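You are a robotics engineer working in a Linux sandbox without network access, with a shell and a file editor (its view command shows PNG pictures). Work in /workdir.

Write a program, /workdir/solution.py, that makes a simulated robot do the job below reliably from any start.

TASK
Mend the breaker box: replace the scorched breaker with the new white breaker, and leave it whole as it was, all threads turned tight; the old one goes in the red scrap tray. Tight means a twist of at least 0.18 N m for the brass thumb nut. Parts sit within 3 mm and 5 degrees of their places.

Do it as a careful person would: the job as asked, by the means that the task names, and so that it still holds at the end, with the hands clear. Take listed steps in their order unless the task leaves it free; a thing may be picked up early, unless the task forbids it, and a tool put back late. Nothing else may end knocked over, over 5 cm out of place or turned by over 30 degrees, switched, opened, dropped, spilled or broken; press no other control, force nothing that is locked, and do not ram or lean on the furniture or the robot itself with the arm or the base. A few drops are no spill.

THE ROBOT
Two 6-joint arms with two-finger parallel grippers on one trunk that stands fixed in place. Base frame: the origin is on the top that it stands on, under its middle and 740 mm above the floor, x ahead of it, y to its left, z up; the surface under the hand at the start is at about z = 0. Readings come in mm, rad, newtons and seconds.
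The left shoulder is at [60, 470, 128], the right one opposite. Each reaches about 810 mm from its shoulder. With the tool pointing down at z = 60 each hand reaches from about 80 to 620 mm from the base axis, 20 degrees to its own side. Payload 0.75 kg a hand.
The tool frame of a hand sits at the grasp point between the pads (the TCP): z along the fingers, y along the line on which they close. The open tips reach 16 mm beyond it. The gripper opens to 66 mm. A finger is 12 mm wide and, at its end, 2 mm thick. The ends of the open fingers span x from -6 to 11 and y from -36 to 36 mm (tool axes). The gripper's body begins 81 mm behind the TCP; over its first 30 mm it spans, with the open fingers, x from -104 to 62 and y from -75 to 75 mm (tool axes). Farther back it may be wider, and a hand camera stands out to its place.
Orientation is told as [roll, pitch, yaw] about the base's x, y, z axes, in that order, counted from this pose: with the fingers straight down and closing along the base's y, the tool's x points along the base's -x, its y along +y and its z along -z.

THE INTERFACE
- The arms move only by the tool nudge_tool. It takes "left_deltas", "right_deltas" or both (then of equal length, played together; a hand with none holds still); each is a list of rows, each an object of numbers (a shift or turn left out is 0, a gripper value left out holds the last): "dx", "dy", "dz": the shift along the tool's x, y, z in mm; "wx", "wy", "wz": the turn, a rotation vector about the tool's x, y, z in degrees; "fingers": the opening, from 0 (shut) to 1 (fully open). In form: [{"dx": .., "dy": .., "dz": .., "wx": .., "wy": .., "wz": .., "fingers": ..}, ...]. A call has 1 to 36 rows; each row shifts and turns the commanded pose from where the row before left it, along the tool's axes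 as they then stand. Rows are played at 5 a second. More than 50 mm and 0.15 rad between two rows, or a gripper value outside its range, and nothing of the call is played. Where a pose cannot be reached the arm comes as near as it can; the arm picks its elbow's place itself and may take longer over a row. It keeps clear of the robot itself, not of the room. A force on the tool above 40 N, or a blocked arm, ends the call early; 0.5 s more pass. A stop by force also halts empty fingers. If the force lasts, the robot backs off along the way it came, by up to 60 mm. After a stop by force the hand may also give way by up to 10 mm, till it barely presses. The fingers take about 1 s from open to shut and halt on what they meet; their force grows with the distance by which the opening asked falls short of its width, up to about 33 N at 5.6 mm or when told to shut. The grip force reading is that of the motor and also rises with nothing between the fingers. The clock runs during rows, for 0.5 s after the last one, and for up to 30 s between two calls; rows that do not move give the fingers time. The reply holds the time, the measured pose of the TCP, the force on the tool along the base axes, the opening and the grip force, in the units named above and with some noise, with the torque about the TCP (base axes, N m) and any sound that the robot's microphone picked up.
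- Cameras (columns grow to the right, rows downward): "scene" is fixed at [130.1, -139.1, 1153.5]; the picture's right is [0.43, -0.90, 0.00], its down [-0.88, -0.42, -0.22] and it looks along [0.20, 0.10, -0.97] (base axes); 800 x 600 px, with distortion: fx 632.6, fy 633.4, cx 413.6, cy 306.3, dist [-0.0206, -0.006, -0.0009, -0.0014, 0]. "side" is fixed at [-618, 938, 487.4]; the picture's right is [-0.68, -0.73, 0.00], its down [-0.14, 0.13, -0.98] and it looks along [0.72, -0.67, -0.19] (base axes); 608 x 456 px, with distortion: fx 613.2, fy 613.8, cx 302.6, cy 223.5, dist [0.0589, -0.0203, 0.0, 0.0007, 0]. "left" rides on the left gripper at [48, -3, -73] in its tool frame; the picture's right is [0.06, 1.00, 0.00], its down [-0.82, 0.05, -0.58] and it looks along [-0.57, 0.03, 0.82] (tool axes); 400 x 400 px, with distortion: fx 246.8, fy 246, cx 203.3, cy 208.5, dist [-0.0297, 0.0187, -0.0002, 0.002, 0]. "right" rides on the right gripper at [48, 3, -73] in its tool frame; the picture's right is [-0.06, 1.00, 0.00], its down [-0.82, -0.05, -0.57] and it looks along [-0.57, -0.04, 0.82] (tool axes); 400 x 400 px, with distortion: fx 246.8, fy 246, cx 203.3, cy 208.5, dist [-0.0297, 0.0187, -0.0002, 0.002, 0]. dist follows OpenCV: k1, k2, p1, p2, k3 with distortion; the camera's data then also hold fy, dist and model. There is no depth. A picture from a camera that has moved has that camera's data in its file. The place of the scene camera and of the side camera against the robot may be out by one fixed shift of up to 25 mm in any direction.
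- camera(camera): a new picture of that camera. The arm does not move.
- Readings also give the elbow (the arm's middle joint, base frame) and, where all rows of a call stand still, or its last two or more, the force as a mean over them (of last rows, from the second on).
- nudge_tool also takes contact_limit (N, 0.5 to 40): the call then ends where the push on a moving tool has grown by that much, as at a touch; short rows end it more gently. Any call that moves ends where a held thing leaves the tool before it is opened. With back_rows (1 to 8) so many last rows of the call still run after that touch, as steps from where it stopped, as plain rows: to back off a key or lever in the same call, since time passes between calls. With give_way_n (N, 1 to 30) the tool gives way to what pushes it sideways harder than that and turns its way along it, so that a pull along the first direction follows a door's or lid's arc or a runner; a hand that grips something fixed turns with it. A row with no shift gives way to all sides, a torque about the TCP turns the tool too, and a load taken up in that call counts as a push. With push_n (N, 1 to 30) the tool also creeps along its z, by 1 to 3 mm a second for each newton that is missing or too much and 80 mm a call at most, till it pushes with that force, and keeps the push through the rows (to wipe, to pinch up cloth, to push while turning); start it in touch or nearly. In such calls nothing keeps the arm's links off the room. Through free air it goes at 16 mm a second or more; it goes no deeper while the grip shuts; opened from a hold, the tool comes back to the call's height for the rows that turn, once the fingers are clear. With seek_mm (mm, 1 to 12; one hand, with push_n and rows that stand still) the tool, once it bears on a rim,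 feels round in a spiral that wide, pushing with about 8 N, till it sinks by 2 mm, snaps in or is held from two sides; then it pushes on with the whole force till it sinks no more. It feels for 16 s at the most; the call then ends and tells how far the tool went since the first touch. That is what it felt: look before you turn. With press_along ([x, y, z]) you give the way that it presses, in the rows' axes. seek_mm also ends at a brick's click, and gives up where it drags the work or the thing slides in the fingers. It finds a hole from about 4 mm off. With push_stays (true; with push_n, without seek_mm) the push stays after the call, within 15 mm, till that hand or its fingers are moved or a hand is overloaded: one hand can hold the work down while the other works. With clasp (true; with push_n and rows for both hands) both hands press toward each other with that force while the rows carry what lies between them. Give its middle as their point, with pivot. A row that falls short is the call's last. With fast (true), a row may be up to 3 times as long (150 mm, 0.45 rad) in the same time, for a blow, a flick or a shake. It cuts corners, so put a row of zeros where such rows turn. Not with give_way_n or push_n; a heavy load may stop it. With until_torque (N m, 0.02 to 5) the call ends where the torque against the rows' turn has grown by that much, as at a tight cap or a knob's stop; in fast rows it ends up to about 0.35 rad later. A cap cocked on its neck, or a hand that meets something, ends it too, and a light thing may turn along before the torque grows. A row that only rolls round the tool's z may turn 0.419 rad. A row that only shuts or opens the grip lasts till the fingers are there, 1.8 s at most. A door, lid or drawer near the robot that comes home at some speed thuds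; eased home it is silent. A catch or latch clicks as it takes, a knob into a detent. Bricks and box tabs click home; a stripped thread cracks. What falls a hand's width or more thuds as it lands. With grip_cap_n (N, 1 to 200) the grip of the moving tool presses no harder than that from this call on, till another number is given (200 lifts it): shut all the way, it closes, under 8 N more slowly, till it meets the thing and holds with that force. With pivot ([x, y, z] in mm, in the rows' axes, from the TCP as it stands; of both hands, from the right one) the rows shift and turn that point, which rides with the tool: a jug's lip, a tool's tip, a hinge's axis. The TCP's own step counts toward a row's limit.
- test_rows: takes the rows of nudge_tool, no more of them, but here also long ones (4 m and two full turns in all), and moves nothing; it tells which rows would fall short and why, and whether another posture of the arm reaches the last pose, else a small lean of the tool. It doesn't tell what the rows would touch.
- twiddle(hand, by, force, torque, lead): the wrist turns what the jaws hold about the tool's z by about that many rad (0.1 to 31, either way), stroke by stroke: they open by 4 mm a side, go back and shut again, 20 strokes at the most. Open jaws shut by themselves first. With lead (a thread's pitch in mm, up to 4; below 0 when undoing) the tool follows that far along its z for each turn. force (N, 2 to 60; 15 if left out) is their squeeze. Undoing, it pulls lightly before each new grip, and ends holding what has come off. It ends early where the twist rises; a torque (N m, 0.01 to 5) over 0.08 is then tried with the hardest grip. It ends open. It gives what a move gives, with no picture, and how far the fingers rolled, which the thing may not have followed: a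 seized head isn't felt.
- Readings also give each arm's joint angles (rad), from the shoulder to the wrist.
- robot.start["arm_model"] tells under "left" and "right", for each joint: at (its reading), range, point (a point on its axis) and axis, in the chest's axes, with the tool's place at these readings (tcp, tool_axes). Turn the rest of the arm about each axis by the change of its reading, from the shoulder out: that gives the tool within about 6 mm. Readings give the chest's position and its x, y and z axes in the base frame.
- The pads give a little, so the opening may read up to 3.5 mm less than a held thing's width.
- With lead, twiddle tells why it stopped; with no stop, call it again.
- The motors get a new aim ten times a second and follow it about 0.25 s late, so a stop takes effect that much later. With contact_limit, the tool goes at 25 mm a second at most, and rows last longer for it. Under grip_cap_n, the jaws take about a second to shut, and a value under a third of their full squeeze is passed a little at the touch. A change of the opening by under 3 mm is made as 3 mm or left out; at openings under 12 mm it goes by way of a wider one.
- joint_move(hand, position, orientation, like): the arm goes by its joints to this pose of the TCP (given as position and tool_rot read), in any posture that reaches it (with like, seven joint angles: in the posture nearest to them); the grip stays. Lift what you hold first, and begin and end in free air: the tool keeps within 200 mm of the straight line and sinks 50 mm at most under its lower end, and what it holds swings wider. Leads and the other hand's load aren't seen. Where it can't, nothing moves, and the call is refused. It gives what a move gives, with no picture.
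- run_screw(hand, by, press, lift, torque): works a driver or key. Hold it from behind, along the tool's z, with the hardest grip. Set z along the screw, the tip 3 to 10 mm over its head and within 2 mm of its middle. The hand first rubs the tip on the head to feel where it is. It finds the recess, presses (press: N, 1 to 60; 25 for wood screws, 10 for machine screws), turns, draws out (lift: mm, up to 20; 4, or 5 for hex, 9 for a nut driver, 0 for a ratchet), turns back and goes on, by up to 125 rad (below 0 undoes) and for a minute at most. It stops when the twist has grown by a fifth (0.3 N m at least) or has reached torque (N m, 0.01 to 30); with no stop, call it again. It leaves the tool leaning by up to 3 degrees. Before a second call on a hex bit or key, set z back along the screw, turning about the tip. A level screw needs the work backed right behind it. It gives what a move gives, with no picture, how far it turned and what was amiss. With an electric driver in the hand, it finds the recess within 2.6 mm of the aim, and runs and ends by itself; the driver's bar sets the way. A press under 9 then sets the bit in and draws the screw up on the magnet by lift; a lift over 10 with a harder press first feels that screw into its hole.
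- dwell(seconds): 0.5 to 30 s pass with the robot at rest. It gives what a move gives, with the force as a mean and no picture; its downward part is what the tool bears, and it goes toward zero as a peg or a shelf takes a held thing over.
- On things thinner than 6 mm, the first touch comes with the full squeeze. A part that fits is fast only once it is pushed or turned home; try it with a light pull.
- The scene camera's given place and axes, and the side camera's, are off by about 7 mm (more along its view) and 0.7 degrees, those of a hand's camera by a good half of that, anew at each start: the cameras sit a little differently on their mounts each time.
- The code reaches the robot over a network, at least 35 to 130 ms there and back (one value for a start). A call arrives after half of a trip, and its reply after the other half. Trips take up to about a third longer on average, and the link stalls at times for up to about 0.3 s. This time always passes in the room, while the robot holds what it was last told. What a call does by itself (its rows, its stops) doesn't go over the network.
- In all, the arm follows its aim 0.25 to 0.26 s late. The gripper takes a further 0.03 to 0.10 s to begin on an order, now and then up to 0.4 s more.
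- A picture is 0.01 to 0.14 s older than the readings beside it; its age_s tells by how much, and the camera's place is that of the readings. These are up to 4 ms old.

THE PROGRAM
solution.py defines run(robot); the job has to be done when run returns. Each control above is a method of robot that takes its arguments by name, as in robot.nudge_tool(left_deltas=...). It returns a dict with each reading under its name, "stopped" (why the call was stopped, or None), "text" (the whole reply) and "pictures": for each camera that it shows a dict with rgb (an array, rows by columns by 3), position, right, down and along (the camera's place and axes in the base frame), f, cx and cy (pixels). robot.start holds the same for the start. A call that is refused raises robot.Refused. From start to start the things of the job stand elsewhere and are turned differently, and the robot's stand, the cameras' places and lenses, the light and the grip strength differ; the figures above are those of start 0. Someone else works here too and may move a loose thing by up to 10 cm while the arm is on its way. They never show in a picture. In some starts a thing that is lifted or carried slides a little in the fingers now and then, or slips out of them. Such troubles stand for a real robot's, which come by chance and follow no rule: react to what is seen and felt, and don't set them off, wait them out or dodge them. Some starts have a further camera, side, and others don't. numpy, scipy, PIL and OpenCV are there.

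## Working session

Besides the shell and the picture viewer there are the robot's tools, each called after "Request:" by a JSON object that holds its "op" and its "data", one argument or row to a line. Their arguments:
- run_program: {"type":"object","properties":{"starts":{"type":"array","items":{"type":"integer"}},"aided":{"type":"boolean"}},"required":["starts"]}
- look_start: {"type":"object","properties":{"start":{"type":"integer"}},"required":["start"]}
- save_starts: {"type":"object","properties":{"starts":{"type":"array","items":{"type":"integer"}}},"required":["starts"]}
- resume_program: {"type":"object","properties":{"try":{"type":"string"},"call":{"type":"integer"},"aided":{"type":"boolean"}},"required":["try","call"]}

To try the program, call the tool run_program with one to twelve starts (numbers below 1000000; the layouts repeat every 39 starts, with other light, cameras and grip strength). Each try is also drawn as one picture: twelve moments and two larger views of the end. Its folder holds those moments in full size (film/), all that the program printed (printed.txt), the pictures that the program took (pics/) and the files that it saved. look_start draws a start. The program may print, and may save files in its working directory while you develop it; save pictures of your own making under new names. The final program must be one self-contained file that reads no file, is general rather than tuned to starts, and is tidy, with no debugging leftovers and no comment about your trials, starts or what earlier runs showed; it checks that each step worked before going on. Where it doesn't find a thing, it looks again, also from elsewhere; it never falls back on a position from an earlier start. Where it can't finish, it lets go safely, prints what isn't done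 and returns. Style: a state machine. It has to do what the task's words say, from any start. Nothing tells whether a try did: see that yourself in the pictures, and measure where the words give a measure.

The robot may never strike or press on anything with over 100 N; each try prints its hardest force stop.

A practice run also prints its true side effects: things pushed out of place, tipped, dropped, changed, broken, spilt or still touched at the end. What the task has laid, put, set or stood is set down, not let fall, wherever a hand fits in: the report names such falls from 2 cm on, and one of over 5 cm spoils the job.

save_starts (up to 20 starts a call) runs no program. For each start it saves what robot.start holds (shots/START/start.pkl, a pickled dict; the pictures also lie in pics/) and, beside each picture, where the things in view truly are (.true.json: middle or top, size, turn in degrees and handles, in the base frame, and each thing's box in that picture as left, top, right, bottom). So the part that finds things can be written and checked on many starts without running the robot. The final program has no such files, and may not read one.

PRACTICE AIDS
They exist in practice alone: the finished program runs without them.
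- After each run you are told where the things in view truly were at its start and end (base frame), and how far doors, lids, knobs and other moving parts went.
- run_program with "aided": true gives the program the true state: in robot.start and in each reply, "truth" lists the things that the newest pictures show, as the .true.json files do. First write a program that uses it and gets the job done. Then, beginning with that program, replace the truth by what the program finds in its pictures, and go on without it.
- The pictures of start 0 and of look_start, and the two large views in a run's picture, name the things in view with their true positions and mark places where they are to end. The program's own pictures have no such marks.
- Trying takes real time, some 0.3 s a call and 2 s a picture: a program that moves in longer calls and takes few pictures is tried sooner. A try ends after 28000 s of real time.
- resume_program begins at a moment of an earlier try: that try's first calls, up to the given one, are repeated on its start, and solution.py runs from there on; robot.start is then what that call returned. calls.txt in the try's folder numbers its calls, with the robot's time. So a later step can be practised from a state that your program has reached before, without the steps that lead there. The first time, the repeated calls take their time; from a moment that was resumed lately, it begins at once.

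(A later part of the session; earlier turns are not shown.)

```bash
cd /workdir; cat dev/vis.py
```

```text
# --------------------------------------------------------------------------
# Seeing: colours tell where a thing may be, its edges tell how it lies.
# --------------------------------------------------------------------------
TEAL, TABLE = (75, 110, 113), (186, 169, 145)          # the board and the table top


class Solid:
    """A rigid thing of blocks (x0, x1, y0, y1, z0, z1, colour) and upright drums (x, y, r, z0, z1, colour).

    If only some of its edges are sharp in a picture, sharp(x, y, z) tells their points.  Its creases may not show at all.
    """

    def __init__(self, blocks=(), drums=(), sharp=None, creases=True):
        self.drums = list(drums)
        self.low = np.array([block[0:6:2] for block in blocks], float).reshape(-1, 3)
        self.high = np.array([block[1:6:2] for block in blocks], float).reshape(-1, 3)
        self.colours = np.array([piece[-1] for piece in (*blocks, *drums)], float)
        self.hulls, points, tangents = [], [], []
        for low, high in zip(self.low, self.high):
            self.hulls.append(lattice(*zip(low, high)))
            for axis, length in enumerate(high - low):
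                count = int(length / min(3.0, 1.0 + length / 12)) if length > 2.5 else 0
                for corner in ((0, 0), (0, 1), (1, 0), (1, 1)):
                    edge = np.tile(np.where(np.insert(corner, axis, 0), high, low), (count, 1))
                    edge[:, axis] += length * (np.arange(count) + 0.5) / max(count, 1)
                    points.append(edge)
                    tangents.append(np.tile(np.eye(3)[axis], (count, 1)))
        for x, y, radius, z0, z1, _ in drums:
            angle = np.linspace(0, 2 * math.pi, 48 if radius > 5.5 else 12, endpoint=False)
            for z in (z0, z1):
                points.append(np.c_[x + radius * np.cos(angle), y + radius * np.sin(angle), np.full(len(angle), z)])
                tangents.append(np.c_[-np.sin(angle), np.cos(angle), np.zeros(len(angle))])
            self.hulls.append(np.vstack(points[-2:]))
        self.points, self.tangents = np.vstack(points), np.vstack(tangents)
        if sharp is not None:
            kept = [sharp(*point) for point in self.points]
            self.points, self.tangents = self.points[kept], self.tangents[kept]
        self.creases = np.full(len(self.points), creases)

    def cast(self, eye, rays):
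        """For each ray: its parameter at the first hit (inf for none), and the colour and the normal there."""
        rays = np.where(np.abs(rays) < 1e-9, 1e-9, rays)
        one, other = (self.low - eye) / rays[:, None], (self.high - eye) / rays[:, None]
        enter, leave = np.minimum(one, other), np.maximum(one, other).min(2)
        normals, enter = [-np.eye(3)[enter.argmax(2)] * np.sign(rays)[:, None]], enter.max(2)
        hits = [np.where((enter < leave) & (enter > 0), enter, np.inf)]
        for x, y, radius, z0, z1, _ in self.drums:
            offset = eye[:2] - (x, y)
            a, b = (rays[:, :2] ** 2).sum(1), rays[:, :2] @ offset
            square = b * b - a * (offset @ offset - radius ** 2)
            root = np.sqrt(np.maximum(square, 0))
            one, other = (z0 - eye[2]) / rays[:, 2], (z1 - eye[2]) / rays[:, 2]
            cap, wall = np.minimum(one, other), (-b - root) / a
            enter, leave = np.maximum(cap, wall), np.minimum(np.maximum(one, other), (-b + root) / a)
            hits.append(np.where((square > 0) & (enter < leave) & (enter > 0), enter, np.inf)[:, None])
            outward = np.c_[unit(offset + wall[:, None] * rays[:, :2]), np.zeros(len(rays))]
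            normals.append(np.where((cap > wall)[:, None], -np.sign(rays) * (0, 0, 1), outward)[:, None])
        hits = np.hstack(hits)
        row, first = np.arange(len(rays)), hits.argmin(1)
        return hits[row, first], self.colours[first], np.hstack(normals)[row, first]


class Group:
    """Several (solid, pose) that act as one solid."""

    def __init__(self, placed):
        self.placed = list(placed)

    def points(self):
        return np.vstack([apply(T, solid.points) for solid, T in self.placed])

    def tangents(self):
        return np.vstack([solid.tangents @ T[:3, :3].T for solid, T in self.placed])

    def creases(self):
        return np.concatenate([solid.creases for solid, _ in self.placed])

    def hulls(self):
        return [apply(T, hull) for solid, T in self.placed for hull in solid.hulls]

    def colours(self):
        return [colour for solid, _ in self.placed for colour in solid.colours]

    def cast(self, eye, rays):
        near, colour, normal = np.full(len(rays), np.inf), np.zeros((len(rays), 3)), np.zeros((len(rays), 3))
        for solid, T in self.placed:
            hit, paint, facing = solid.cast(apply(inv(T), eye), rays @ T[:3, :3])
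            nearer = hit < near
            near[nearer], colour[nearer], normal[nearer] = hit[nearer], paint[nearer], facing[nearer] @ T[:3, :3].T
        return near, colour, normal


def chroma(rgb):
    rgb = np.asarray(rgb, np.float32) + 8
    return np.log(rgb[..., 0::2] / rgb[..., 1:2])


def tinted(tints, colour, slack=0.0):
    """Which of these chromas pass for a colour; strong colours vary more."""
    wanted = chroma(colour)
    return np.linalg.norm(tints - wanted, axis=-1) < 0.075 + 0.3 * np.linalg.norm(wanted, axis=-1) + slack


class View:
    """One picture with the pose of its camera; free marks the pixels that the hand does not hide."""

    def __init__(self, picture, camera=None):
        self.smooth = cv2.GaussianBlur(picture["rgb"].astype(np.float32), (0, 0), 0.6)
        self.focal = np.array([picture["f"], picture.get("fy", picture["f"])])
        self.centre = np.array([picture["cx"], picture["cy"]])
        self.dist = np.array(picture.get("dist", np.zeros(5)), float)
        axes = Rotation.from_matrix(np.array([picture[k] for k in ("right", "down", "along")]).T).as_matrix()
        self.camera = pose(picture["position"], axes) if camera is None else camera
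        self.free = np.zeros(self.smooth.shape[:2], np.uint8)
        self.free[4:-4, 4:-4] = 1

    @property
    def eye(self):
        return self.camera[:3, 3]

    def project(self, points):
        local = apply(inv(self.camera), points)
        x, y = np.clip(local[:, :2] / np.maximum(local[:, 2:], 1.0), -2, 2).T
        k1, k2, p1, p2 = self.dist[:4]
        square = x * x + y * y
        gain = 1 + k1 * square + k2 * square ** 2
        bent = np.c_[x * gain + 2 * p1 * x * y + p2 * (square + 2 * x * x),
                     y * gain + 2 * p2 * x * y + p1 * (square + 2 * y * y)]
        return np.where(local[:, 2:] > 5, bent * self.focal + self.centre, -1000.0)

    def rays(self, pixels):
        matrix = np.array([[self.focal[0], 0, self.centre[0]], [0, self.focal[1], self.centre[1]], [0, 0, 1]])
        plane = cv2.undistortPoints(np.asarray(pixels, float).reshape(-1, 1, 2), matrix, self.dist).reshape(-1, 2)
        return np.c_[plane, np.ones(len(plane))] @ self.camera[:3, :3].T

    def pixels_per_mm(self, point):
        return self.focal[0] / np.linalg.norm(point - self.eye)

    def read(self, image, pixels):
        """The values of an image of the picture's size; 0 outside of it."""
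        column, row = np.round(pixels).astype(int).T
        inside = (column >= 0) & (row >= 0) & (column < image.shape[1]) & (row < image.shape[0])
        return image[row * inside, column * inside] * inside

    def shadow(self, hulls, margin=0):
        """The pixels that these convex hulls cover, and a margin round them."""
        covered = np.zeros_like(self.free)
        for hull in hulls:
            pixels = self.project(hull)
            pixels = pixels[pixels[:, 0] > -1000]
            if len(pixels) > 2:
                cv2.fillConvexPoly(covered, cv2.convexHull(np.round(pixels).astype(np.int32)), 1)
        return cv2.dilate(covered, np.ones((2 * margin + 1,) * 2, np.uint8)) > 0

    def balanced(self):
        """Chroma and brightness without the camera's cast and exposure, going by the board and the table."""
        tints, light = chroma(cv2.GaussianBlur(self.smooth, (0, 0), 0.8)), self.smooth.mean(2)
        usable = (self.free > 0) & (light > 40)
        counts = np.histogram2d(*tints[usable].T, bins=np.linspace(-0.81, 0.81, 82))[0]
        counts = np.sqrt(cv2.GaussianBlur(counts, (0, 0), 1.5))
        casts = lattice(range(-10, 11), range(-10, 11)).astype(int)
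        score = sum(weight * counts[tuple((casts + np.round(chroma(colour) / 0.02).astype(int) + 40).T)]
                    for colour, weight in ((TEAL, 1.0), (TABLE, 0.7), ((200, 200, 200), 0.4)))
        tints = tints - 0.02 * casts[(score * (1 - (casts ** 2).sum(1) / 500)).argmax()]
        gains = np.concatenate([light[usable & tinted(tints, colour)] / np.mean(colour) for colour in (TEAL, TABLE)])
        return tints, light / (np.percentile(gains, 65) if len(gains) else 1.0)

    def shows(self, colour, slack=0.0):
        tints, light = self.balanced
        return tinted(tints, colour, slack) & (light > np.mean(colour) * (0.62 if np.ptp(colour) < 20 else 0.3))

    def paint(self, colours):
        """How these colours of a model look in the view."""
        return colours

    def colours_at(self, pixels):
        pixels = pixels.astype(np.float32)
        return cv2.remap(self.smooth, pixels[..., 0], pixels[..., 1], cv2.INTER_LINEAR,
                         borderMode=cv2.BORDER_REPLICATE)

    def normals(self, points, tangents):
        pixels = self.project(points)
        along = unit(self.project(points + 0.1 * tangents) - pixels)
        return pixels, along[:, ::-1] * (1, -1)

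    def steps(self, pixels, normals, reach):
        """Across the edges: offsets along the normals, and the step in colour, in chroma and the brightness there."""
        offsets = np.arange(-reach - 2, reach + 2.01, 0.5)
        line = pixels[:, None] + offsets[:, None] * normals[:, None]
        along = (normals[:, ::-1] * (1, -1))[:, None]
        profile = sum(self.colours_at(line + k * along) for k in (-1.2, 0, 1.2)) / 3
        tints = chroma(profile)
        return offsets[3:-3], profile[:, 4:-2] - profile[:, 2:-4], tints[:, 6:] - tints[:, :-6], profile[:, 3:-3].mean(2)


class KeyedView(View):
    """A view in two tones: one colour where that shows, and the table's elsewhere."""

    def __init__(self, view, colour):
        self.__dict__.update(view.__dict__, colour=colour)
        self.smooth = cv2.GaussianBlur(np.where(view.shows(colour)[..., None], colour, TABLE).astype(np.float32), (0, 0), 1)

    def paint(self, colours):
        return np.where(tinted(chroma(colours), self.colour, 0.15)[..., None], self.colour, TABLE)


class Outline:
    """Those edge points of a solid that a view should show, with the colour step expected across each."""

    def __init__(self, view, solid, T, others=(), most=2500):
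        scene = Group([(solid, T), *others])
        points, tangents = apply(T, solid.points), solid.tangents @ T[:3, :3].T
        index = np.flatnonzero(view.read(view.free, view.project(points)))
        index = index[::len(index) // most + 1]
        rays = points[index] - view.eye
        index = index[scene.cast(view.eye, rays)[0] > 1 - 0.25 / np.linalg.norm(rays, axis=1)]
        rays = points[index] - view.eye
        distance = np.linalg.norm(rays, axis=1)
        across = np.cross(tangents[index], unit(rays))
        clear = np.linalg.norm(across, axis=1) > 0.3
        across = unit(across) * 1.3 * distance[:, None] / view.focal[0]
        near, colour, normal = map(np.array, zip(*(scene.cast(view.eye, rays + k * across) for k in (-1, 1))))
        colour[np.isinf(near)], normal[np.isinf(near)] = TABLE, (0, 0, 1)
        colour = view.paint(colour)
        step = colour[1] - colour[0]
        lit = np.diff(colour * (0.6 + 0.4 * np.maximum(normal[..., 2:], 0)), axis=0)[0]
        gap = np.ptp(np.minimum(near, 9), axis=0) * distance
        creased = ((normal[0] * normal[1]).sum(1) < 0.7) | (gap > 12)
        keep = clear & ((np.linalg.norm(step, axis=1) > 45) | (creased & solid.creases[index]))
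        index = index[keep]
        self.points, self.tangents = solid.points[index], solid.tangents[index]
        pixels, normals = view.normals(points[index], tangents[index])
        side = np.sign(((view.project(points[index] + across[keep]) - pixels) * normals).sum(1))
        self.sure = ((np.linalg.norm(lit, axis=1) > 60) & ((step * lit).sum(1) >= 0))[keep]
        self.step = unit(lit[keep]) * (side * self.sure)[:, None]
        self.tint = np.diff(chroma(colour), axis=0)[0][keep] * side[:, None]

    def place(self, view, T):
        return view.normals(apply(T, self.points), self.tangents @ T[:3, :3].T)

    def edges(self, view, T, reach):
        """Up to three picture edges near each point: pixels, normals, their offsets and their worth."""
        pixels, normals = self.place(view, T)
        offsets, steps, tints, brightness = view.steps(pixels, normals, reach)
        size = np.linalg.norm(steps, axis=2)
        agrees = (steps * self.step[:, None]).sum(2) / np.maximum(size, 1e-6)
        gain = np.where(self.sure[:, None], np.clip(0.6 + agrees, 0, 1), 0.8) / (brightness + 40)
        before, here, after = size[:, :-2], size[:, 1:-1], size[:, 2:]
        worth = np.clip((here * gain[:, 1:-1] - 0.02) / 0.08, 0, 1) * ((here >= before) & (here > after))
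        contrast = (self.tint ** 2).sum(1, keepdims=True)
        tinged = (tints[:, 1:-1] * self.tint[:, None]).sum(2) / np.maximum(contrast, 0.01)
        worth *= np.where(contrast > 0.3, np.clip(5 * tinged - 0.5, 0, 1), 1.0)
        best = np.argsort(-worth * (1 + here / 1000) * (1 - 0.3 * np.abs(offsets[1:-1]) / reach), axis=1)[:, :3]
        place = offsets[1:-1] + 0.25 * (before - after) / np.minimum(before - 2 * here + after, -1e-6)
        return pixels, normals, np.take_along_axis(place, best, 1), np.take_along_axis(worth, best, 1)


Fit = collections.namedtuple("Fit", "pose share count")   # count edge points were found, this share of those expected
PROBES = np.diag(spread(0.01, 0.005))


def merit(found):
    return found.share * found.count / (found.count + 25)


def fit(view, solid, T, doubt, others=(), pivot=None, reaches=(8, 5, 3, 2)):
    """Refine the pose T of a solid, which is right within doubt: a twist about the pivot, or about itself."""
    pivot = T if pivot is None else pivot
    carried, twist = inv(pivot) @ T, np.zeros(6)
    for reach in reaches:
        outline = Outline(view, solid, T, others)
        if len(outline.points) < 10:
            return Fit(T, 0.0, 0)
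        pixels, normals, offsets, worth = outline.edges(view, T, reach)

        def moved(v):
            return ((view.project(apply(pivot @ from_twist(v) @ carried, outline.points)) - pixels) * normals).sum(1)

        slope = np.stack([(moved(twist + probe) - moved(twist)) / probe.sum() for probe in PROBES], 1)
        for width in np.geomspace(0.6 * reach, max(0.2 * reach, 0.6), 5):
            misses = offsets - moved(twist)[:, None]
            weights = worth / (1 + (misses / width) ** 2) ** 2
            row, choice = np.arange(len(misses)), weights.argmax(1)
            miss, weight = misses[row, choice], weights[row, choice] / (1.5 * width) ** 2
            normal = slope.T @ (slope * weight[:, None]) + np.diag(doubt ** -2.0)
            twist = twist + np.linalg.solve(normal, slope.T @ (weight * miss) - twist / doubt ** 2)
        T = pivot @ from_twist(twist) @ carried
    found = (np.abs(miss) < 0.9) & (worth[row, choice] > 0.1)
    return Fit(T, found.mean(), int(found.sum()))


def search(view, solid, guesses, reach, others, slack):
    """Slide guessed poses, turned wrong by up to slack degrees, over the picture by up to reach mm.

    Gives (score, pose, middle of its outline, shift in pixels) for each, the best first.
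    """
    points = apply(guesses[0], solid.points)
    scale = view.pixels_per_mm(points.mean(0))
    coarse = np.clip(scale * np.linalg.norm(points.std(0)) * math.radians(slack) / 1.6, 1.0, 5.0)
    small = cv2.resize(cv2.GaussianBlur(view.smooth, (0, 0), coarse), None, fx=1 / coarse, fy=1 / coarse)
    free = cv2.resize(view.free.astype(np.float32), small.shape[1::-1], interpolation=cv2.INTER_AREA) > 0.99
    gain = (free / (small.mean(2) + 40))[..., None].astype(np.float32)
    span = int(min(reach * scale, 130) / coarse) + 1
    slopes = [np.pad(cv2.Sobel(small, cv2.CV_32F, *order) * gain / 8, ((span + 1,) * 2, (span + 1,) * 2, (0, 0)))
              for order in ((1, 0), (0, 1))]
    results = []
    for T in guesses:
        outline = Outline(view, solid, T, others, most=600)
        if len(outline.points) < 10:
            continue
        pixels, normals = outline.place(view, T)
        score = np.zeros((2 * span + 1,) * 2, np.float32)
        for pixel, normal, sure, wanted in zip(pixels, normals.astype(np.float32), outline.sure, outline.step):
            column, row = np.round((pixel + 0.5) / coarse + 0.5).astype(int)
            window = np.s_[row:row + 2 * span + 1, column:column + 2 * span + 1]
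            step = normal[0] * slopes[0][window] + normal[1] * slopes[1][window]
            score += np.clip(step @ wanted.astype(np.float32), -0.02, 0.05) if sure else 0.5 * np.minimum(np.abs(step).max(2), 0.05)
        shift = (np.array(np.unravel_index(score.argmax(), score.shape))[::-1] - span) * coarse
        results.append((score.max() / (len(pixels) + 20), T, apply(T, outline.points).mean(0), shift))
    return sorted(results, key=lambda result: -result[0])


def align(view, solid, guesses, doubt, reach, others=(), pivot=None, slack=3.0, keep=2):
    """The best fit that begins from any of the guesses, each slid to where it matches the picture."""
    best = Fit(guesses[0], 0.0, 0)
    for _, T, middle, shift in search(view, solid, guesses, reach, others, slack)[:keep]:
        about = T if pivot is None else pivot
        local, twist = apply(inv(about), [middle]), np.zeros(6)
        wanted = view.project([middle])[0] + shift
        for _ in range(3):
            at = np.array([view.project(apply(about @ from_twist(twist + v), local))[0] for v in (np.zeros(6), *PROBES)])
            slope = ((at[1:] - at[0]) / PROBES.sum(1)[:, None]).T * doubt
            twist = twist + doubt * np.linalg.lstsq(slope, wanted - at[0], rcond=None)[0]
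        T = about @ from_twist(twist) @ inv(about) @ T
        found = fit(view, solid, T, doubt, others, pivot, (12, 8, 5, 3, 2))
        best = max(best, fit(view, solid, found.pose, doubt, others, pivot, (4, 2)), key=merit)
    return best


def track(view, solid, T, doubt, reach, others=(), pivot=None, turns=((0, 0, 0),), enough=0.7):
    """Fit a solid near T; if too small a share of it fits, also try it slid by up to reach mm and turned."""
    near = fit(view, solid, T, doubt, others, pivot)
    if near.share > enough:
        return near
    about = T if pivot is None else pivot
    guesses = [about @ turned(*each) @ inv(about) @ T for each in turns]
    far = align(view, solid, guesses, doubt, reach, others, pivot)
    return far if merit(far) > merit(near) + 0.06 else near


def track_lean(view, solid, T, reach, others):
    """Fit a slim thing of one colour, whose edges look much alike at several leans about its y."""
    keyed, middle, doubt, fits = KeyedView(view, solid.colours[0]), pose(solid.points.mean(0)), spread(3, (2, 8, 3)), []
    for lean in (0, -14, 14, -28, 28):
        about = T @ middle @ turned(y=lean)
        rough = align(keyed, solid, [about @ inv(middle)], doubt, reach, others, about).pose
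        fits.append(fit(view, solid, rough, doubt, others, rough @ middle, (3, 2)))
    best = max(fits, key=lambda found: found.share * (found.count > 30))
    return best if best.share > fits[0].share + 0.14 else fits[0]
```

```bash
cd /workdir; cat dev/parts.py
```

```text
# --------------------------------------------------------------------------
# The things, in mm.  Box frame: origin on the table under the middle of the
# case, x toward the busbar, y along the row of breakers.
# --------------------------------------------------------------------------
GREY, WHITE, CREAM, SLATE = (195, 195, 195), (215, 215, 215), (215, 210, 175), (130, 130, 135)
RED, GREEN, BLUE, BLACK = (200, 55, 55), (55, 125, 60), (45, 80, 160), (50, 50, 50)
BROWN, WOOD, REDWOOD, BEAM = (95, 70, 45), (95, 55, 30), (135, 75, 50), (205, 170, 120)
BRASS, BORE, STEEL, ORANGE, SCRAP_RED = (190, 143, 50), (85, 65, 25), (165, 165, 165), (190, 90, 34), (150, 47, 42)
BOARD_TOP, BOARD_FRONT, TRAY_FLOOR = 12.0, -125.0, 4.0
THREAD_LENGTH = 6.0                                    # of a nut, at 1 mm a turn
PADS = np.array([3.0, 0.0, 10.5])                      # the middle of the pads in the tool frame


def breaker(body, mark):
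    blocks = [(-40, 40, -17.5, 17.5, 0, 43.8, body), (-22.3, 22.3, -17.5, 17.5, 43.8, 66.2, body),
              (-11.8, -4.1, -15, 15, 66.2, 72.6, mark)]
    stripe = [] if mark == BLACK else [(16.1, 19.9, -16.2, 16.2, 66.2, 66.3, mark)]
    holes_and_screws = [(x, y, 2.6, 43.8, 43.9, paint) for x, paint in ((31.2, BLACK), (-31.2, WHITE)) for y in (-9, 9)]
    return Solid(blocks + stripe, holes_and_screws)


COVER = Solid([(-72, -24, -102, 102, 27, 30, GREY), (24, 72, -102, 102, 27, 30, GREY),
               (-24, 24, 55.5, 102, 27, 30, GREY), (-24, 24, -102, -55.5, 27, 30, GREY),
               (-72, -70.5, -102, 102, 0, 27, GREY), (70.5, 72, -102, 102, 0, 27, GREY),
               (-70.5, 70.5, 100.5, 102, 0, 27, GREY), (-70.5, 70.5, -102, -100.5, 0, 27, GREY),
               (24.4, 50.4, -59.2, 59.2, 30, 45.2, GREY), (-54.3, -45.4, -24.2, 24.2, 30, 48, GREY)])
NUT = Solid(drums=[(0, 0, 12.5, 3.4, 15.9, BRASS), (0, 0, 7.4, 0, 3.4, BRASS), (0, 0, 2.9, -0.05, 15.95, BORE)])
BUSBAR = Solid([(-5.8, 6.8, -53, 53, 7.9, 12.9, ORANGE), (-1, 6.2, -19.7, 19.7, 12.9, 27.3, ORANGE)],
               [(0, y, 1.2, 0, 7.9, ORANGE) for y in (-45, -27, -9, 9, 27, 45)],
               sharp=lambda x, y, z: z > 8 or abs(x) > 2 or abs(y) > 50, creases=False)
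CASE = Group([(Solid([(61.5, 69.8, -99.7, 99.7, 12, 41.6, REDWOOD), (-69.8, -61.5, -99.7, 99.7, 12, 41.6, REDWOOD),
                      (-61.5, 61.5, 91.2, 99.7, 12, 41.6, REDWOOD), (-61.5, 61.5, -99.7, -91.2, 12, 41.6, REDWOOD),
                      (-61.5, 61.5, -91.2, 91.2, 12, 19, WOOD),
                      (-61, 61, 71.1, 91, 19, 68.6, BEAM), (-61, 61, -91, -71.1, 19, 68.6, BEAM)],
                     [(0, y, 2.1, 68.6, 90, STEEL) for y in (-81, 81)]), pose()),
              (breaker(SLATE, RED), pose((0, 36, 20))), (breaker(CREAM, GREEN), pose((0, -36, 20)))])
TRAY = Solid([(-60, 60, -60, 60, 0, TRAY_FLOOR, SCRAP_RED)]
             + [(x, x + 2, -60, 60, 0, 33, SCRAP_RED) for x in (-60, 58)]
             + [(-60, 60, y, y + 2, 0, 33, SCRAP_RED) for y in (-60, 58)]
             + [(x, x + 5, -65, 65, 33, 34.5, SCRAP_RED) for x in (-65, 60)]
             + [(-65, 65, y, y + 5, 33, 34.5, SCRAP_RED) for y in (-65, 60)],
             sharp=lambda x, y, z: z > 34 and max(abs(x), abs(y)) > 64 and min(abs(x), abs(y)) < 52)
BOARD = Solid([(BOARD_FRONT, 205, -400, 400, 0, BOARD_TOP, TEAL)])
CLEATS = Solid([(-81, 81, -26, 26, 12, 22, BEAM), (-26, 26, -111, 111, 12, 22, BEAM)])
BEYOND_BOARD = Solid([(192 + 30 * k, 420, -600, 600, 0, 38 + 42 * k, BLACK) for k in range(5)]
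                     + [(-125, 420, 408, 600, 0, 90, BLACK)])
ROBOT_FEET = Solid(drums=[(0, 0, 52, 0, 60, BLACK), (0, 0, 30, 0, 900, BLACK)]
                   + [(20, y, 110, 0, 200, BLACK) for y in (-470, 470)])

Grip = collections.namedtuple("Grip", "pose width lean fitting")     # pose: the tool's, in the frame of the part


def grips_at(point, yaws, width, most_lean, fitting=True):
    """Ways to take a part with the pads at a point; the fitting ones serve to put it into the box."""
    leans = np.arange(-most_lean, most_lean + 1, 4)
    return [Grip(hand_pose(*point, yaw) @ turned(y=lean) @ pose(-PADS), width, lean, fitting and abs(lean) <= 12)
            for yaw in yaws for lean in leans]


class Thing:
    """Something to be found.  Its lyings are the ways it can rest, the proper one first."""

    def __init__(self, name, solid, colours, lyings=((0, 0),), period=360):
        self.name, self.solid, self.colours, self.period = name, solid, colours, period
        self.is_nut = solid is NUT
        self.corners = np.vstack(solid.hulls)
        low, high = self.corners.min(0), self.corners.max(0)
        self.middle, self.size = (low + high) / 2, high - low
        self.shell = lattice(*(np.linspace(a, b, int((b - a) / 9) + 2) for a, b in zip(low, high)))
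        self.lyings = [self.rested(turned(*each)) for each in lyings]
        self.place = None                              # its pose while it lies about
        self.seat = None                               # its pose in the box frame while it is in the box
        self.last_seen = None                          # the point at which to begin a search

    @property
    def lost(self):
        return self.place is None and self.seat is None

    def lose(self, T):
        self.last_seen, self.place, self.seat = apply(T, self.middle), None, None

    def rested(self, T):
        """T, shifted to rest on the origin."""
        return pose(-np.r_[apply(T, self.middle)[:2], apply(T, self.corners)[:, 2].min()]) @ T


class Part(Thing):
    """A part of the box.

    home: its place in the box frame; yaw, lean: those of the hand which takes it from there; entry: the height over
    its home at which it meets the other parts; push: the force that gets it home; parking: where it had best wait.
    """

    def __init__(self, name, solid, colours, lyings, grips, home, yaw, entry, push, parking, lean=0):
        super().__init__(name, solid, colours, lyings)
        self.grips, self.yaw, self.lean = grips, yaw, lean
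        self.entry, self.push, self.parking = entry, push, np.r_[parking, 0]
        self.home = self.seat = pose(home)
        self.astray = False                            # it has toppled, or it lies in the way
        self.loosened = False
        self.misses = 0                                # tries at putting it in since it was taken up
        self.done = False

    @property
    def height(self):
        """How far over its home it sits."""
        return self.seat[2, 3] - self.home[2, 3]

    def seat_at(self, T):
        """How it sits if it is seen at this pose in the box frame; None if that is not at its home."""
        off = inv(self.home) @ T
        yaw, height = 0.0 if self.is_nut else yaw_of(off), off[2, 3]
        most_turn, most_height = (10, 11) if self.is_nut else (5, 3)
        if math.hypot(*off[:2, 3]) > 2.5 or max(tilt_of(off), abs(yaw)) > most_turn or abs(height) > most_height:
            return None
        return self.home @ flat(*off[:3, 3], yaw) if self.solid is COVER else raised(self.home, height)

    def best_lying(self, grasp):
        """The most upright way in which a hand that holds the part so can set it down."""
        held = [hand_pose(0, 0, 0, 0) @ turned(y=lean) @ grasp for lean in range(-52, 53, 2)]
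        for lying in self.lyings:
            up = lying[2, :3]
            ups = [unit(T[2, :3] * (1, 1, 0)) if self.is_nut and abs(up[2]) < 0.5 else up for T in held]
            misses = [np.cross(T[:3, :3] @ each, (0, 0, 1)) if T[2, :3] @ each > 0.97 else None for T, each in zip(held, ups)]
            for size, index in sorted((np.linalg.norm(miss), k) for k, miss in enumerate(misses) if miss is not None):
                T = self.rested(pose(axes=turn(misses[index] * min(1, 0.07 / (size + 1e-9)))) @ held[index])
                if apply(T @ inv(grasp), HAND_BODY)[:, 2].min() > 0:
                    return T
        return self.rested(held[len(held) // 2])


def make_nut(side, sign):
    yaws = range(0, 360, 30)
    grips = grips_at((0, 0, 10), yaws, 24.5, 12) + [grip for z in (5.5, 11.5) for grip in grips_at((0, 0, z), yaws, 24.5, 180, False)]
    return Part(side + " thumb nut", NUT, (BRASS, WHITE), ((0, 0), (0, 90), (0, 180)), grips,
                home=(0, 81 * sign, 73), yaw=-90 * sign, entry=17, push=2, parking=(0, 150 * sign))


def make_breaker(name, body, mark):
    grips = grips_at((0, 0, 54.5), (90, -90), 44.5, 60)
    grips += [grip for x in (-22, 22) for grip in grips_at((x, 0, 25), (0, 180), 35.0, 180, False)]
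    return Part(name, breaker(body, mark), (body,), ((0, 0), (90, 0), (-90, 0), (0, 90), (0, -90)), grips,
                home=(0, 0, 20), yaw=90, entry=72.6, push=23, parking=(0, -200))


def make_cover():
    return Part("cover", COVER, (GREY,), ((0, 0),), grips_at((-49.85, 0, 40), (90, -90), 9.0, 12),
                home=(0, 0, 43), yaw=90, entry=23, push=3, parking=(-213, -145))


def make_busbar():
    return Part("busbar", BUSBAR, (ORANGE,), ((0, 0), (0, 90), (0, -110)), grips_at((3, 0, 23), (0, 180), 39.0, 64),
                home=(31.2, 0, 56), yaw=0, entry=8, push=23, parking=(BOARD_FRONT, 40), lean=-8)


class Relief:
    """The heights of things over the table, spread sideways by a margin."""
    CELL, CORNER, SHAPE = 2.0, np.array([-200.0, -720.0]), (480, 720)

    def __init__(self, placed, margin=0.0):
        self.heights = np.zeros(self.SHAPE, np.float32)
        for hull in sorted(Group(placed).hulls, key=lambda hull: hull[:, 2].max()):
            cv2.fillConvexPoly(self.heights, cv2.convexHull(self.cells(hull)[:, ::-1].copy()), float(hull[:, 2].max()))
        width = 2 * round(margin / self.CELL) + 1
        self.heights = cv2.dilate(self.heights, cv2.getStructuringElement(cv2.MORPH_ELLIPSE, (width, width)))

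    def cells(self, points):
        return np.round((points[:, :2] - self.CORNER) / self.CELL).astype(np.int32)

    def at(self, points):
        return self.heights[tuple(np.clip(self.cells(points), 0, np.subtract(self.SHAPE, 1)).T)]

    def is_level(self, points, margin):
        """Whether the ground under these points and round them is bare and of one height."""
        heights = self.at((points[:, None] + lattice(*[(-margin, 0, margin)] * 2, (0,))).reshape(-1, 3))
        return heights.min() == heights.max() <= BOARD_TOP

    def room(self, points):
        """How far these points could go down."""
        return (points[:, 2] - self.at(points)).min()


class Bench:
    """What is known of the things on the table."""
    AREA = ((30, 535), (-500, 500))                    # where things are looked for
    LYING_DOUBT = spread((10, 10, 4), (5, 5, 8))

    def __init__(self):
        self.nuts = [make_nut("left", 1), make_nut("right", -1)]
        self.cover, self.busbar = make_cover(), make_busbar()
        self.old, self.new = make_breaker("scorched breaker", BROWN, BLACK), make_breaker("new breaker", WHITE, BLUE)
        self.new.seat = None
        self.parts = [*self.nuts, self.cover, self.busbar, self.old, self.new]
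        self.tray = Thing("scrap tray", TRAY, (SCRAP_RED,), period=90)
        self.case = Thing("breaker box", self.assembly(), (GREY,))
        self.case.lyings = [raised(pose(), -BOARD_TOP)]
        self.strangers = []                            # (solid, pose) of unknown things that were felt in the way

    @property
    def box(self):
        return self.case.place

    def pose_of(self, thing):
        return thing.place if thing.seat is None else self.box @ thing.seat

    def due(self):
        """The part that the job asks for next, or None."""
        if self.old.seat is not None:
            return next(part for part in self.parts if part.seat is not None)
        return next((part for part in (self.old, self.new, self.busbar, self.cover, *self.nuts[::-1]) if not part.done), None)

    def note(self, thing, T):
        """Take down where a thing is: at its home, in the tray, or lying about."""
        if thing is self.tray:
            thing.place = flat(*T[:2, 3], BOARD_TOP if T[2, 3] > 3 else 0, yaw_of(T))
        else:
            thing.seat = thing.seat_at(inv(self.box) @ T)
            thing.place = T if thing.seat is None else None
            resting = apply(T, thing.corners)[:, 2].min()
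            thing.astray = thing.seat is None and (tilt_of(T) > 25 or resting > BOARD_TOP + 14)
        if self.old.place is not None and self.tray.place is not None:
            inside = apply(inv(self.tray.place) @ self.old.place, self.old.corners)
            self.old.done = np.abs(inside[:, :2]).max() < 66 and inside[:, 2].min() < TRAY_FLOOR + 10
            self.old.astray &= not self.old.done

    def assembly(self, without=None):
        return Group([(CASE, pose())] + [(p.solid, p.seat) for p in self.parts if p.seat is not None and p is not without])

    def loose(self, without=None):
        return [(t.solid, t.place) for t in (self.tray, *self.parts) if t.place is not None and t is not without]

    def scene(self, without=None):
        """All that is known to be in sight, as (solid, pose)."""
        if self.box is None:
            return [(BOARD, pose((320, 0, 0)))]
        return [(BOARD, self.box), (self.assembly(without), self.box)] + self.loose(without)

    def relief(self, margin=0.0, without=None):
        fixed = [] if self.box is None else [(CLEATS, self.box), (BEYOND_BOARD, self.box), (ROBOT_FEET, pose())]
        return Relief(self.scene(without) + fixed + self.strangers, margin)

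    def free_spots(self, wish):
        """Points on the table or the board, each with turns to try, the nearest to a wish first."""
        points = lattice(range(60, 501, 10), range(-400, 401, 10), (0,))
        points[:, 2] = self.relief().at(points)
        points, turns = points[points[:, 2] <= BOARD_TOP], np.arange(-180, 180, 30)
        cost = np.linalg.norm(points - wish, axis=1)[:, None] + np.abs(turns)
        return ((points[k // len(turns)], turns[k % len(turns)]) for k in cost.argsort(None))

    def patches(self, view, thing, others):
        """Pixels at which a patch of the thing's colour and size shows that is no known thing, the likeliest first."""
        known, found = Group(others), []
        level = BOARD_TOP + thing.size[2] / 2
        scale = view.focal[0] / (view.eye[2] - level) * 0.85
        blur = max(1.5, 0.22 * thing.size.max() * scale)
        for rank, colour in enumerate(thing.colours):
            alike = [hull for hull, paint in zip(known.hulls, known.colours) if tinted(chroma(paint), colour, 0.05)]
            mask = view.shows(colour) & (view.free > 0) & ~view.shadow(alike, 2 + round(3 * scale))
            mask = cv2.morphologyEx(mask.astype(np.float32), cv2.MORPH_OPEN, np.ones((2 + round(2 * scale),) * 2))
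            density = cv2.GaussianBlur(mask, (0, 0), blur) - 0.7 * cv2.GaussianBlur(mask, (0, 0), 2.5 * blur)
            peaks = (density == cv2.dilate(density, np.ones((int(2 * blur) + 3,) * 2))) & (density > 0.04)
            for row, column in np.argwhere(peaks):
                ray = view.rays((column, row))[0]
                x, y, _ = view.eye + ray * (level - view.eye[2]) / min(ray[2], -1e-3)
                if self.AREA[0][0] < x < self.AREA[0][1] and self.AREA[1][0] < y < self.AREA[1][1]:
                    found.append((rank - density[row, column], (column, row)))
        return [pixel for _, pixel in sorted(found)]

    @staticmethod
    def support(view, pixel, height, relief):
        """The point that bears a thing whose middle, so high above it, is seen at this pixel."""
        ray = view.rays(pixel)[0]
        points = view.eye + ray * ((np.arange(100, -1, -1.0) + height - view.eye[2]) / ray[2])[:, None] - (0, 0, height)
        return points[np.argmax(points[:, 2] <= relief.at(points) + 0.01)]

    def detect(self, view, thing):
        """The best fit of a thing anywhere in a view, lying in any of its ways."""
        others, relief = self.scene(thing), self.relief(without=thing)
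        best, reach = Fit(None, 0.0, 0), 10 + 0.42 * thing.size.max()
        for pixel in self.patches(view, thing, others)[:3]:
            for lying in thing.lyings:
                point = self.support(view, pixel, apply(lying, thing.middle)[2], relief)
                round_one = thing.is_nut and abs(lying[2, 2]) > 0.9
                guesses = [flat(*point, yaw) @ lying for yaw in range(0, 1 if round_one else thing.period, 12)]
                found = align(view, thing.solid, guesses, self.LYING_DOUBT, reach, others, flat(*point), slack=6, keep=3)
                best = max(best, found, key=merit)
            if merit(best) > 0.6:
                break
        return best
```

```bash
cd /workdir; sed -n 1,300p dev/job.py
```

```text
# --------------------------------------------------------------------------
# The job.
# --------------------------------------------------------------------------
FULL_GRIP = 200.0
NUT_OPENING = 34.0
STROKE = 324.0                                         # degrees that the wrist turns a nut at a time
SEATED, TIGHT = 0.17, 0.33                             # N m at the wrist, its friction included
HAND_DOUBT = spread(3, 1.5)
GRASP_DOUBT = spread((2, 0.7, 2), (2, 4, 1.5))
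EDGE_GAP = 12.0                                        # the busbar is set on its pins and slid to lean on the board
MOST_MISSES, MOST_TROUBLES = 4, 24


class Job:
    """The state machine.  Each state is a method that does one step, checks it and returns the next state."""

    def __init__(self, robot):
        self.robot, self.bench = robot, Bench()
        self.hands = {side: Hand(robot, side) for side in ("left", "right")}
        self.hand, self.part = self.hands["right"], None       # the hand at work, and what it works on
        self.prepared = False
        self.scene_fix = pose()                                # corrects the given place of the scene camera
        self.troubles = 0

    def step(self, state):
        try:
            return state()
        except (Trouble, self.robot.Refused) as trouble:
            print("Trouble: %s." % trouble)
            self.troubles += 1
            if state == self.give_up:
                return self.report
            return self.recover if self.troubles < MOST_TROUBLES else self.give_up

    # ---- states ----

    def choose(self):
        bench, hand = self.bench, self.hand
        if not self.prepared:
            return self.prepare
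        if bench.box is None:
            return self.find_box
        if hand.load is not None:
            self.part = hand.load
            if self.part is bench.old and not bench.tray.lost:
                return self.scrap
            fits = hand.grip.fitting and hand is self.own_hand(self.part) and self.part.misses < MOST_MISSES
            return self.insert if fits and self.part is bench.due() is not bench.old else self.park
        self.part = next((thing for thing in (*bench.parts, bench.tray) if thing.lost), None)
        if self.part is not None:
            return self.search
        self.part = next((part for part in bench.parts if part.astray), bench.due())
        if self.part is None:
            return self.finish
        if self.part.is_nut and self.part.seat is not None:
            if bench.old.seat is None:
                return self.screw_down
            if not self.part.loosened:
                return self.unscrew
        return self.take

    def prepare(self):
        """Learn where each camera sits on its hand."""
        for hand in self.hands.values():
            self.use(hand)
            side = np.sign(hand.arm.shoulder[1])
            for x, y, z in ((310, 440, 290), (330, 250, 220), (180, 220, 220)):
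                hand.travel(hand_pose(x, side * y, z, 0))
                if hand.find_camera():
                    break
            else:
                raise Trouble("the %s camera does not show its fingers" % hand.side)
        self.prepared = True
        return self.choose

    def find_box(self):
        """The hand's camera tells where the box is, the scene camera how it is turned."""
        bench, overview = self.bench, self.overview()
        seen = self.find(bench.case)
        rough = flat(*seen[:2, 3], 0, yaw_of(seen))
        guesses = [rough @ turned(z=yaw) for yaw in (-6, -3, 0, 3, 6)]
        above = align(overview, bench.case.solid, guesses, spread((25, 25, 15), (0.7, 0.7, 4)), 60, [(BOARD, rough)])
        level = flat(0, 0, 0, yaw_of(above.pose if merit(above) > 0.45 else rough))
        tcp = self.hand.pose[:3, 3]
        middle = tcp + apply(level, seen[:3, :3].T @ (seen[:3, 3] - tcp))
        bench.case.place = pose((*middle[:2], 0)) @ level
        self.hand.correct(bench.box @ inv(seen) @ self.hand.pose)
        if merit(above) > 0.45:
            self.scene_fix = bench.box @ inv(above.pose)
        return self.choose

    def search(self):
        self.bench.note(self.part, self.find(self.part))
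        return self.choose

    def unscrew(self):
        nut = self.part
        self.go_to_nut(nut)
        for _ in range(max(1, math.ceil((THREAD_LENGTH + 0.25 - nut.height) * 360 / STROKE))):
            self.stroke(nut, -STROKE, FULL_GRIP if nut.height < 0.8 else 22)
        self.leave_nut(nut)
        if nut.height < THREAD_LENGTH - 1.2:
            raise Trouble("the %s has not come up" % nut.name)
        nut.loosened = True
        return self.choose

    def take(self):
        bench, part = self.bench, self.part
        planned = bench.pose_of(part)
        hand, grip, opening = self.plan_grip(part)
        self.use(hand)
        hand.travel(backed(planned @ grip.pose, 60))
        hand.open(opening)
        for distance, height in ((60, 12), (26, 4), (0, 1.5)):
            goal = hand.reach(backed(bench.pose_of(part) @ grip.pose, distance))[0]
            hand.move(goal, step=6 + distance / 3)
            view = self.look(wide=distance == 60)
            if part.seat is None:
                self.spot(part, view, needed=distance > 0)
                if max(apart(planned, part.place)) > 20:
                    hand.move(backed(hand.pose, 60 - distance))
                    return self.choose
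            if distance < 60:
                hand.settle(hand.reach(backed(bench.pose_of(part) @ grip.pose, distance))[0], 0.8, height)
        hand.grip, hand.grasp = grip, inv(hand.pose) @ bench.pose_of(part)
        hand.shut(FULL_GRIP)
        if not hand.holds():
            raise Trouble("the grip on the %s is not right" % part.name)
        return self.lift

    def lift(self):
        hand, part = self.hand, self.part
        start, seat, place = hand.pose, part.seat, part.place
        hand.load, part.seat, part.place, part.astray, part.misses = part, None, None, False, 0
        hand.move(hand.reach(raised(start, 20))[0], step=3, free=False)
        if hand.holds() and hand.pose[2, 3] < start[2, 3] + 5:
            hand.call(hand.relax_rows())
            hand.load, part.seat, part.place, part.loosened = None, seat, place, False
            raise Trouble("the %s does not come up" % part.name)
        if seat is not None:
            hand.move(raised(start, max(part.entry + 10, 40) - (seat[2, 3] - part.home[2, 3])), step=8)
        self.look()
        return self.choose

    def park(self):
        bench, hand, part = self.bench, self.hand, self.part
        spot = self.plan_spot(part)
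        hand.travel(spot @ inv(hand.grasp))
        self.look(wide=True)
        try:
            hand.move(hand.reach(raised(spot, 24) @ inv(hand.grasp))[0], step=10, contact_limit=20)
        except Trouble:
            if hand.holds():
                bench.strangers.append((part.solid, raised(spot, 40)))
            raise
        self.look()
        self.touch_down(spot)
        if part is bench.busbar and tilt_of(spot) < 25:
            hand.push(2, bench.box[:3, 0])
        self.let_go(part)
        return self.choose

    def scrap(self):
        bench, hand, part = self.bench, self.hand, self.part
        hand.travel(self.plan_spot(part) @ inv(hand.grasp) @ pose((35, 0, 0)))
        self.spot(bench.tray, self.look(wide=True))
        spot = self.plan_spot(part)
        hand.move(hand.reach(raised(spot, 45) @ inv(hand.grasp))[0], step=15)
        self.look()
        self.touch_down(spot)
        self.let_go(part)
        self.check_tray()
        return self.choose

    def insert(self):
        hand, part = self.hand, self.part
        part.misses += 1
        if part.is_nut:
            hand.grasp = hand.grasp @ turned(z=hand_yaw(inv(hand.grasp)) - part.yaw)
        hand.travel(self.over_home(part.entry + 18))
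        self.look(wide=True)
        hand.move(self.over_home(part.entry + 20), step=10)
        for height, across in ((18, 1.2), (10, 0.8), (5, 0.5), (5, 0.5)):
            self.look(needed=True)
            hand.settle(self.over_home(part.entry + height), across, 2.0, across, hand.grasp[:3, 3])
        if not self.sink():
            hand.push(6, seek_mm=2)
            if not self.sink():
                hand.move(raised(hand.pose, part.entry + 12 - self.load_height()), step=6, free=False)
                raise Trouble("the %s does not go into its place" % part.name)
        return self.press_home

    def press_home(self):
        hand, part = self.hand, self.part
        for force in (part.push, 1.3 * part.push):
            hand.push(force)
            self.look()
            if self.load_height() < (11 if part.is_nut else 0.7):
                break
        self.let_go(part)
        if part.seat is None or not part.is_nut and part.height > 0.9:
            raise Trouble("the %s is not home" % part.name)
        if not part.is_nut:
            part.seat, part.done = raised(part.seat, -part.height), True
        return self.choose

    def screw_down(self):
        """Whole strokes while the nut is well above the cover, then steps that feel for it."""
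        nut = self.part
        self.go_to_nut(nut)
        for _ in range(12):
            if nut.height > 2.1:
                self.stroke(nut, STROKE, 22)
            else:
                self.grip_nut(nut, -STROKE / 2, 22)
                if self.turn_until(SEATED, [3, 3, 6] + [10] * 31, 1):
                    return self.tighten
            self.release_nut(nut)
        raise Trouble("the %s does not go down" % nut.name)

    def tighten(self):
        hand, nut = self.hand, self.part
        self.release_nut(nut)
        self.grip_nut(nut, -20, FULL_GRIP, pose((-2.5, 0, 2)))
        tight = self.turn_until(TIGHT, [3] * 15, 2)
        hand.call(hand.relax_rows())
        self.leave_nut(nut)
        if not tight or nut.height > 1:
            raise Trouble("the %s is not tight" % nut.name)
        nut.done = True
        return self.choose

    def recover(self):
        """Let go of what is fast, note what was lost, and draw back."""
        hand = self.hand
        hand.call(hand.relax_rows() + [STILL] * 3)
        if hand.load is not None and not hand.holds():
            hand.load.lose(hand.pose @ hand.grasp)
            hand.load = None
        if hand.load is None:
            hand.open(hand.width + 10)
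        if hand.pose[2, 3] < CRUISE + 20:
            way_out = backed(hand.pose, 30) if hand.load is None else raised(hand.pose, 30)
            hand.move(hand.reach(way_out, hand.angles)[0], step=6, free=False)
        return self.choose

    def give_up(self):
        """Set down what is held, at a parking place or else right below, and draw back."""
        hand = self.hand
        if hand.load is not None and hand.holds():
            self.part = hand.load
            try:
                self.park()
            except Trouble:
                for _ in range(3 * (hand.load is not None)):
                    hand.push(3, rows=30)
        hand.open(hand.width + 10)
        self.rest()
        return self.report

    def finish(self):
        """See that the scorched breaker still lies in the tray, and clear the hands."""
        self.check_tray()
        self.rest()
        return self.report if self.bench.old.done else self.choose

    def report(self):
        left = [part.name for part in self.bench.parts if not part.done]
        print("Not done: the %s." % ", the ".join(left) if left else "The breaker box is mended.")
        return None

    # ---- looking ----

    def look(self, wide=False, needed=False):
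        """A picture from the hand at work.  It corrects the lie of the load and, if it shows the box, the hand's pose."""
        bench, hand = self.bench, self.hand
        view = hand.look()
        if hand.load is not None:
            if not hand.holds():
                raise Trouble("the %s has slipped out" % hand.load.name)
            if hand.load is bench.busbar:
                found = track_lean(view, *hand.carried[0], 8, bench.scene())
            else:
                found = track(view, *hand.carried[0], GRASP_DOUBT, 8, bench.scene(), hand.pose,
                              [(0, lean, 0) for lean in range(-16, 17, 8)], enough=0.5)
            if found.share > 0.4 and found.count > 30 - 10 * hand.load.is_nut:
                hand.grasp = inv(hand.pose) @ found.pose
        if bench.box is not None:
            others = [(BOARD, bench.box), *bench.loose(), *hand.carried]
            found = track(view, bench.assembly(), bench.box, spread(10, 4) if wide else HAND_DOUBT, 45 if wide else 12,
                          others, hand.pose, [(0, 0, yaw) for yaw in (-4, 0, 4)], enough=0.66)
            if found.share > 0.5 and found.count > (60 if needed else 140):
                hand.correct(bench.box @ inv(found.pose) @ hand.pose)
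                view.camera = hand.pose @ hand.mount
            elif needed:
                raise Trouble("the box is not seen clearly")
        return view

    def overview(self):
        """A picture from the scene camera, with the hands out of the way."""
```

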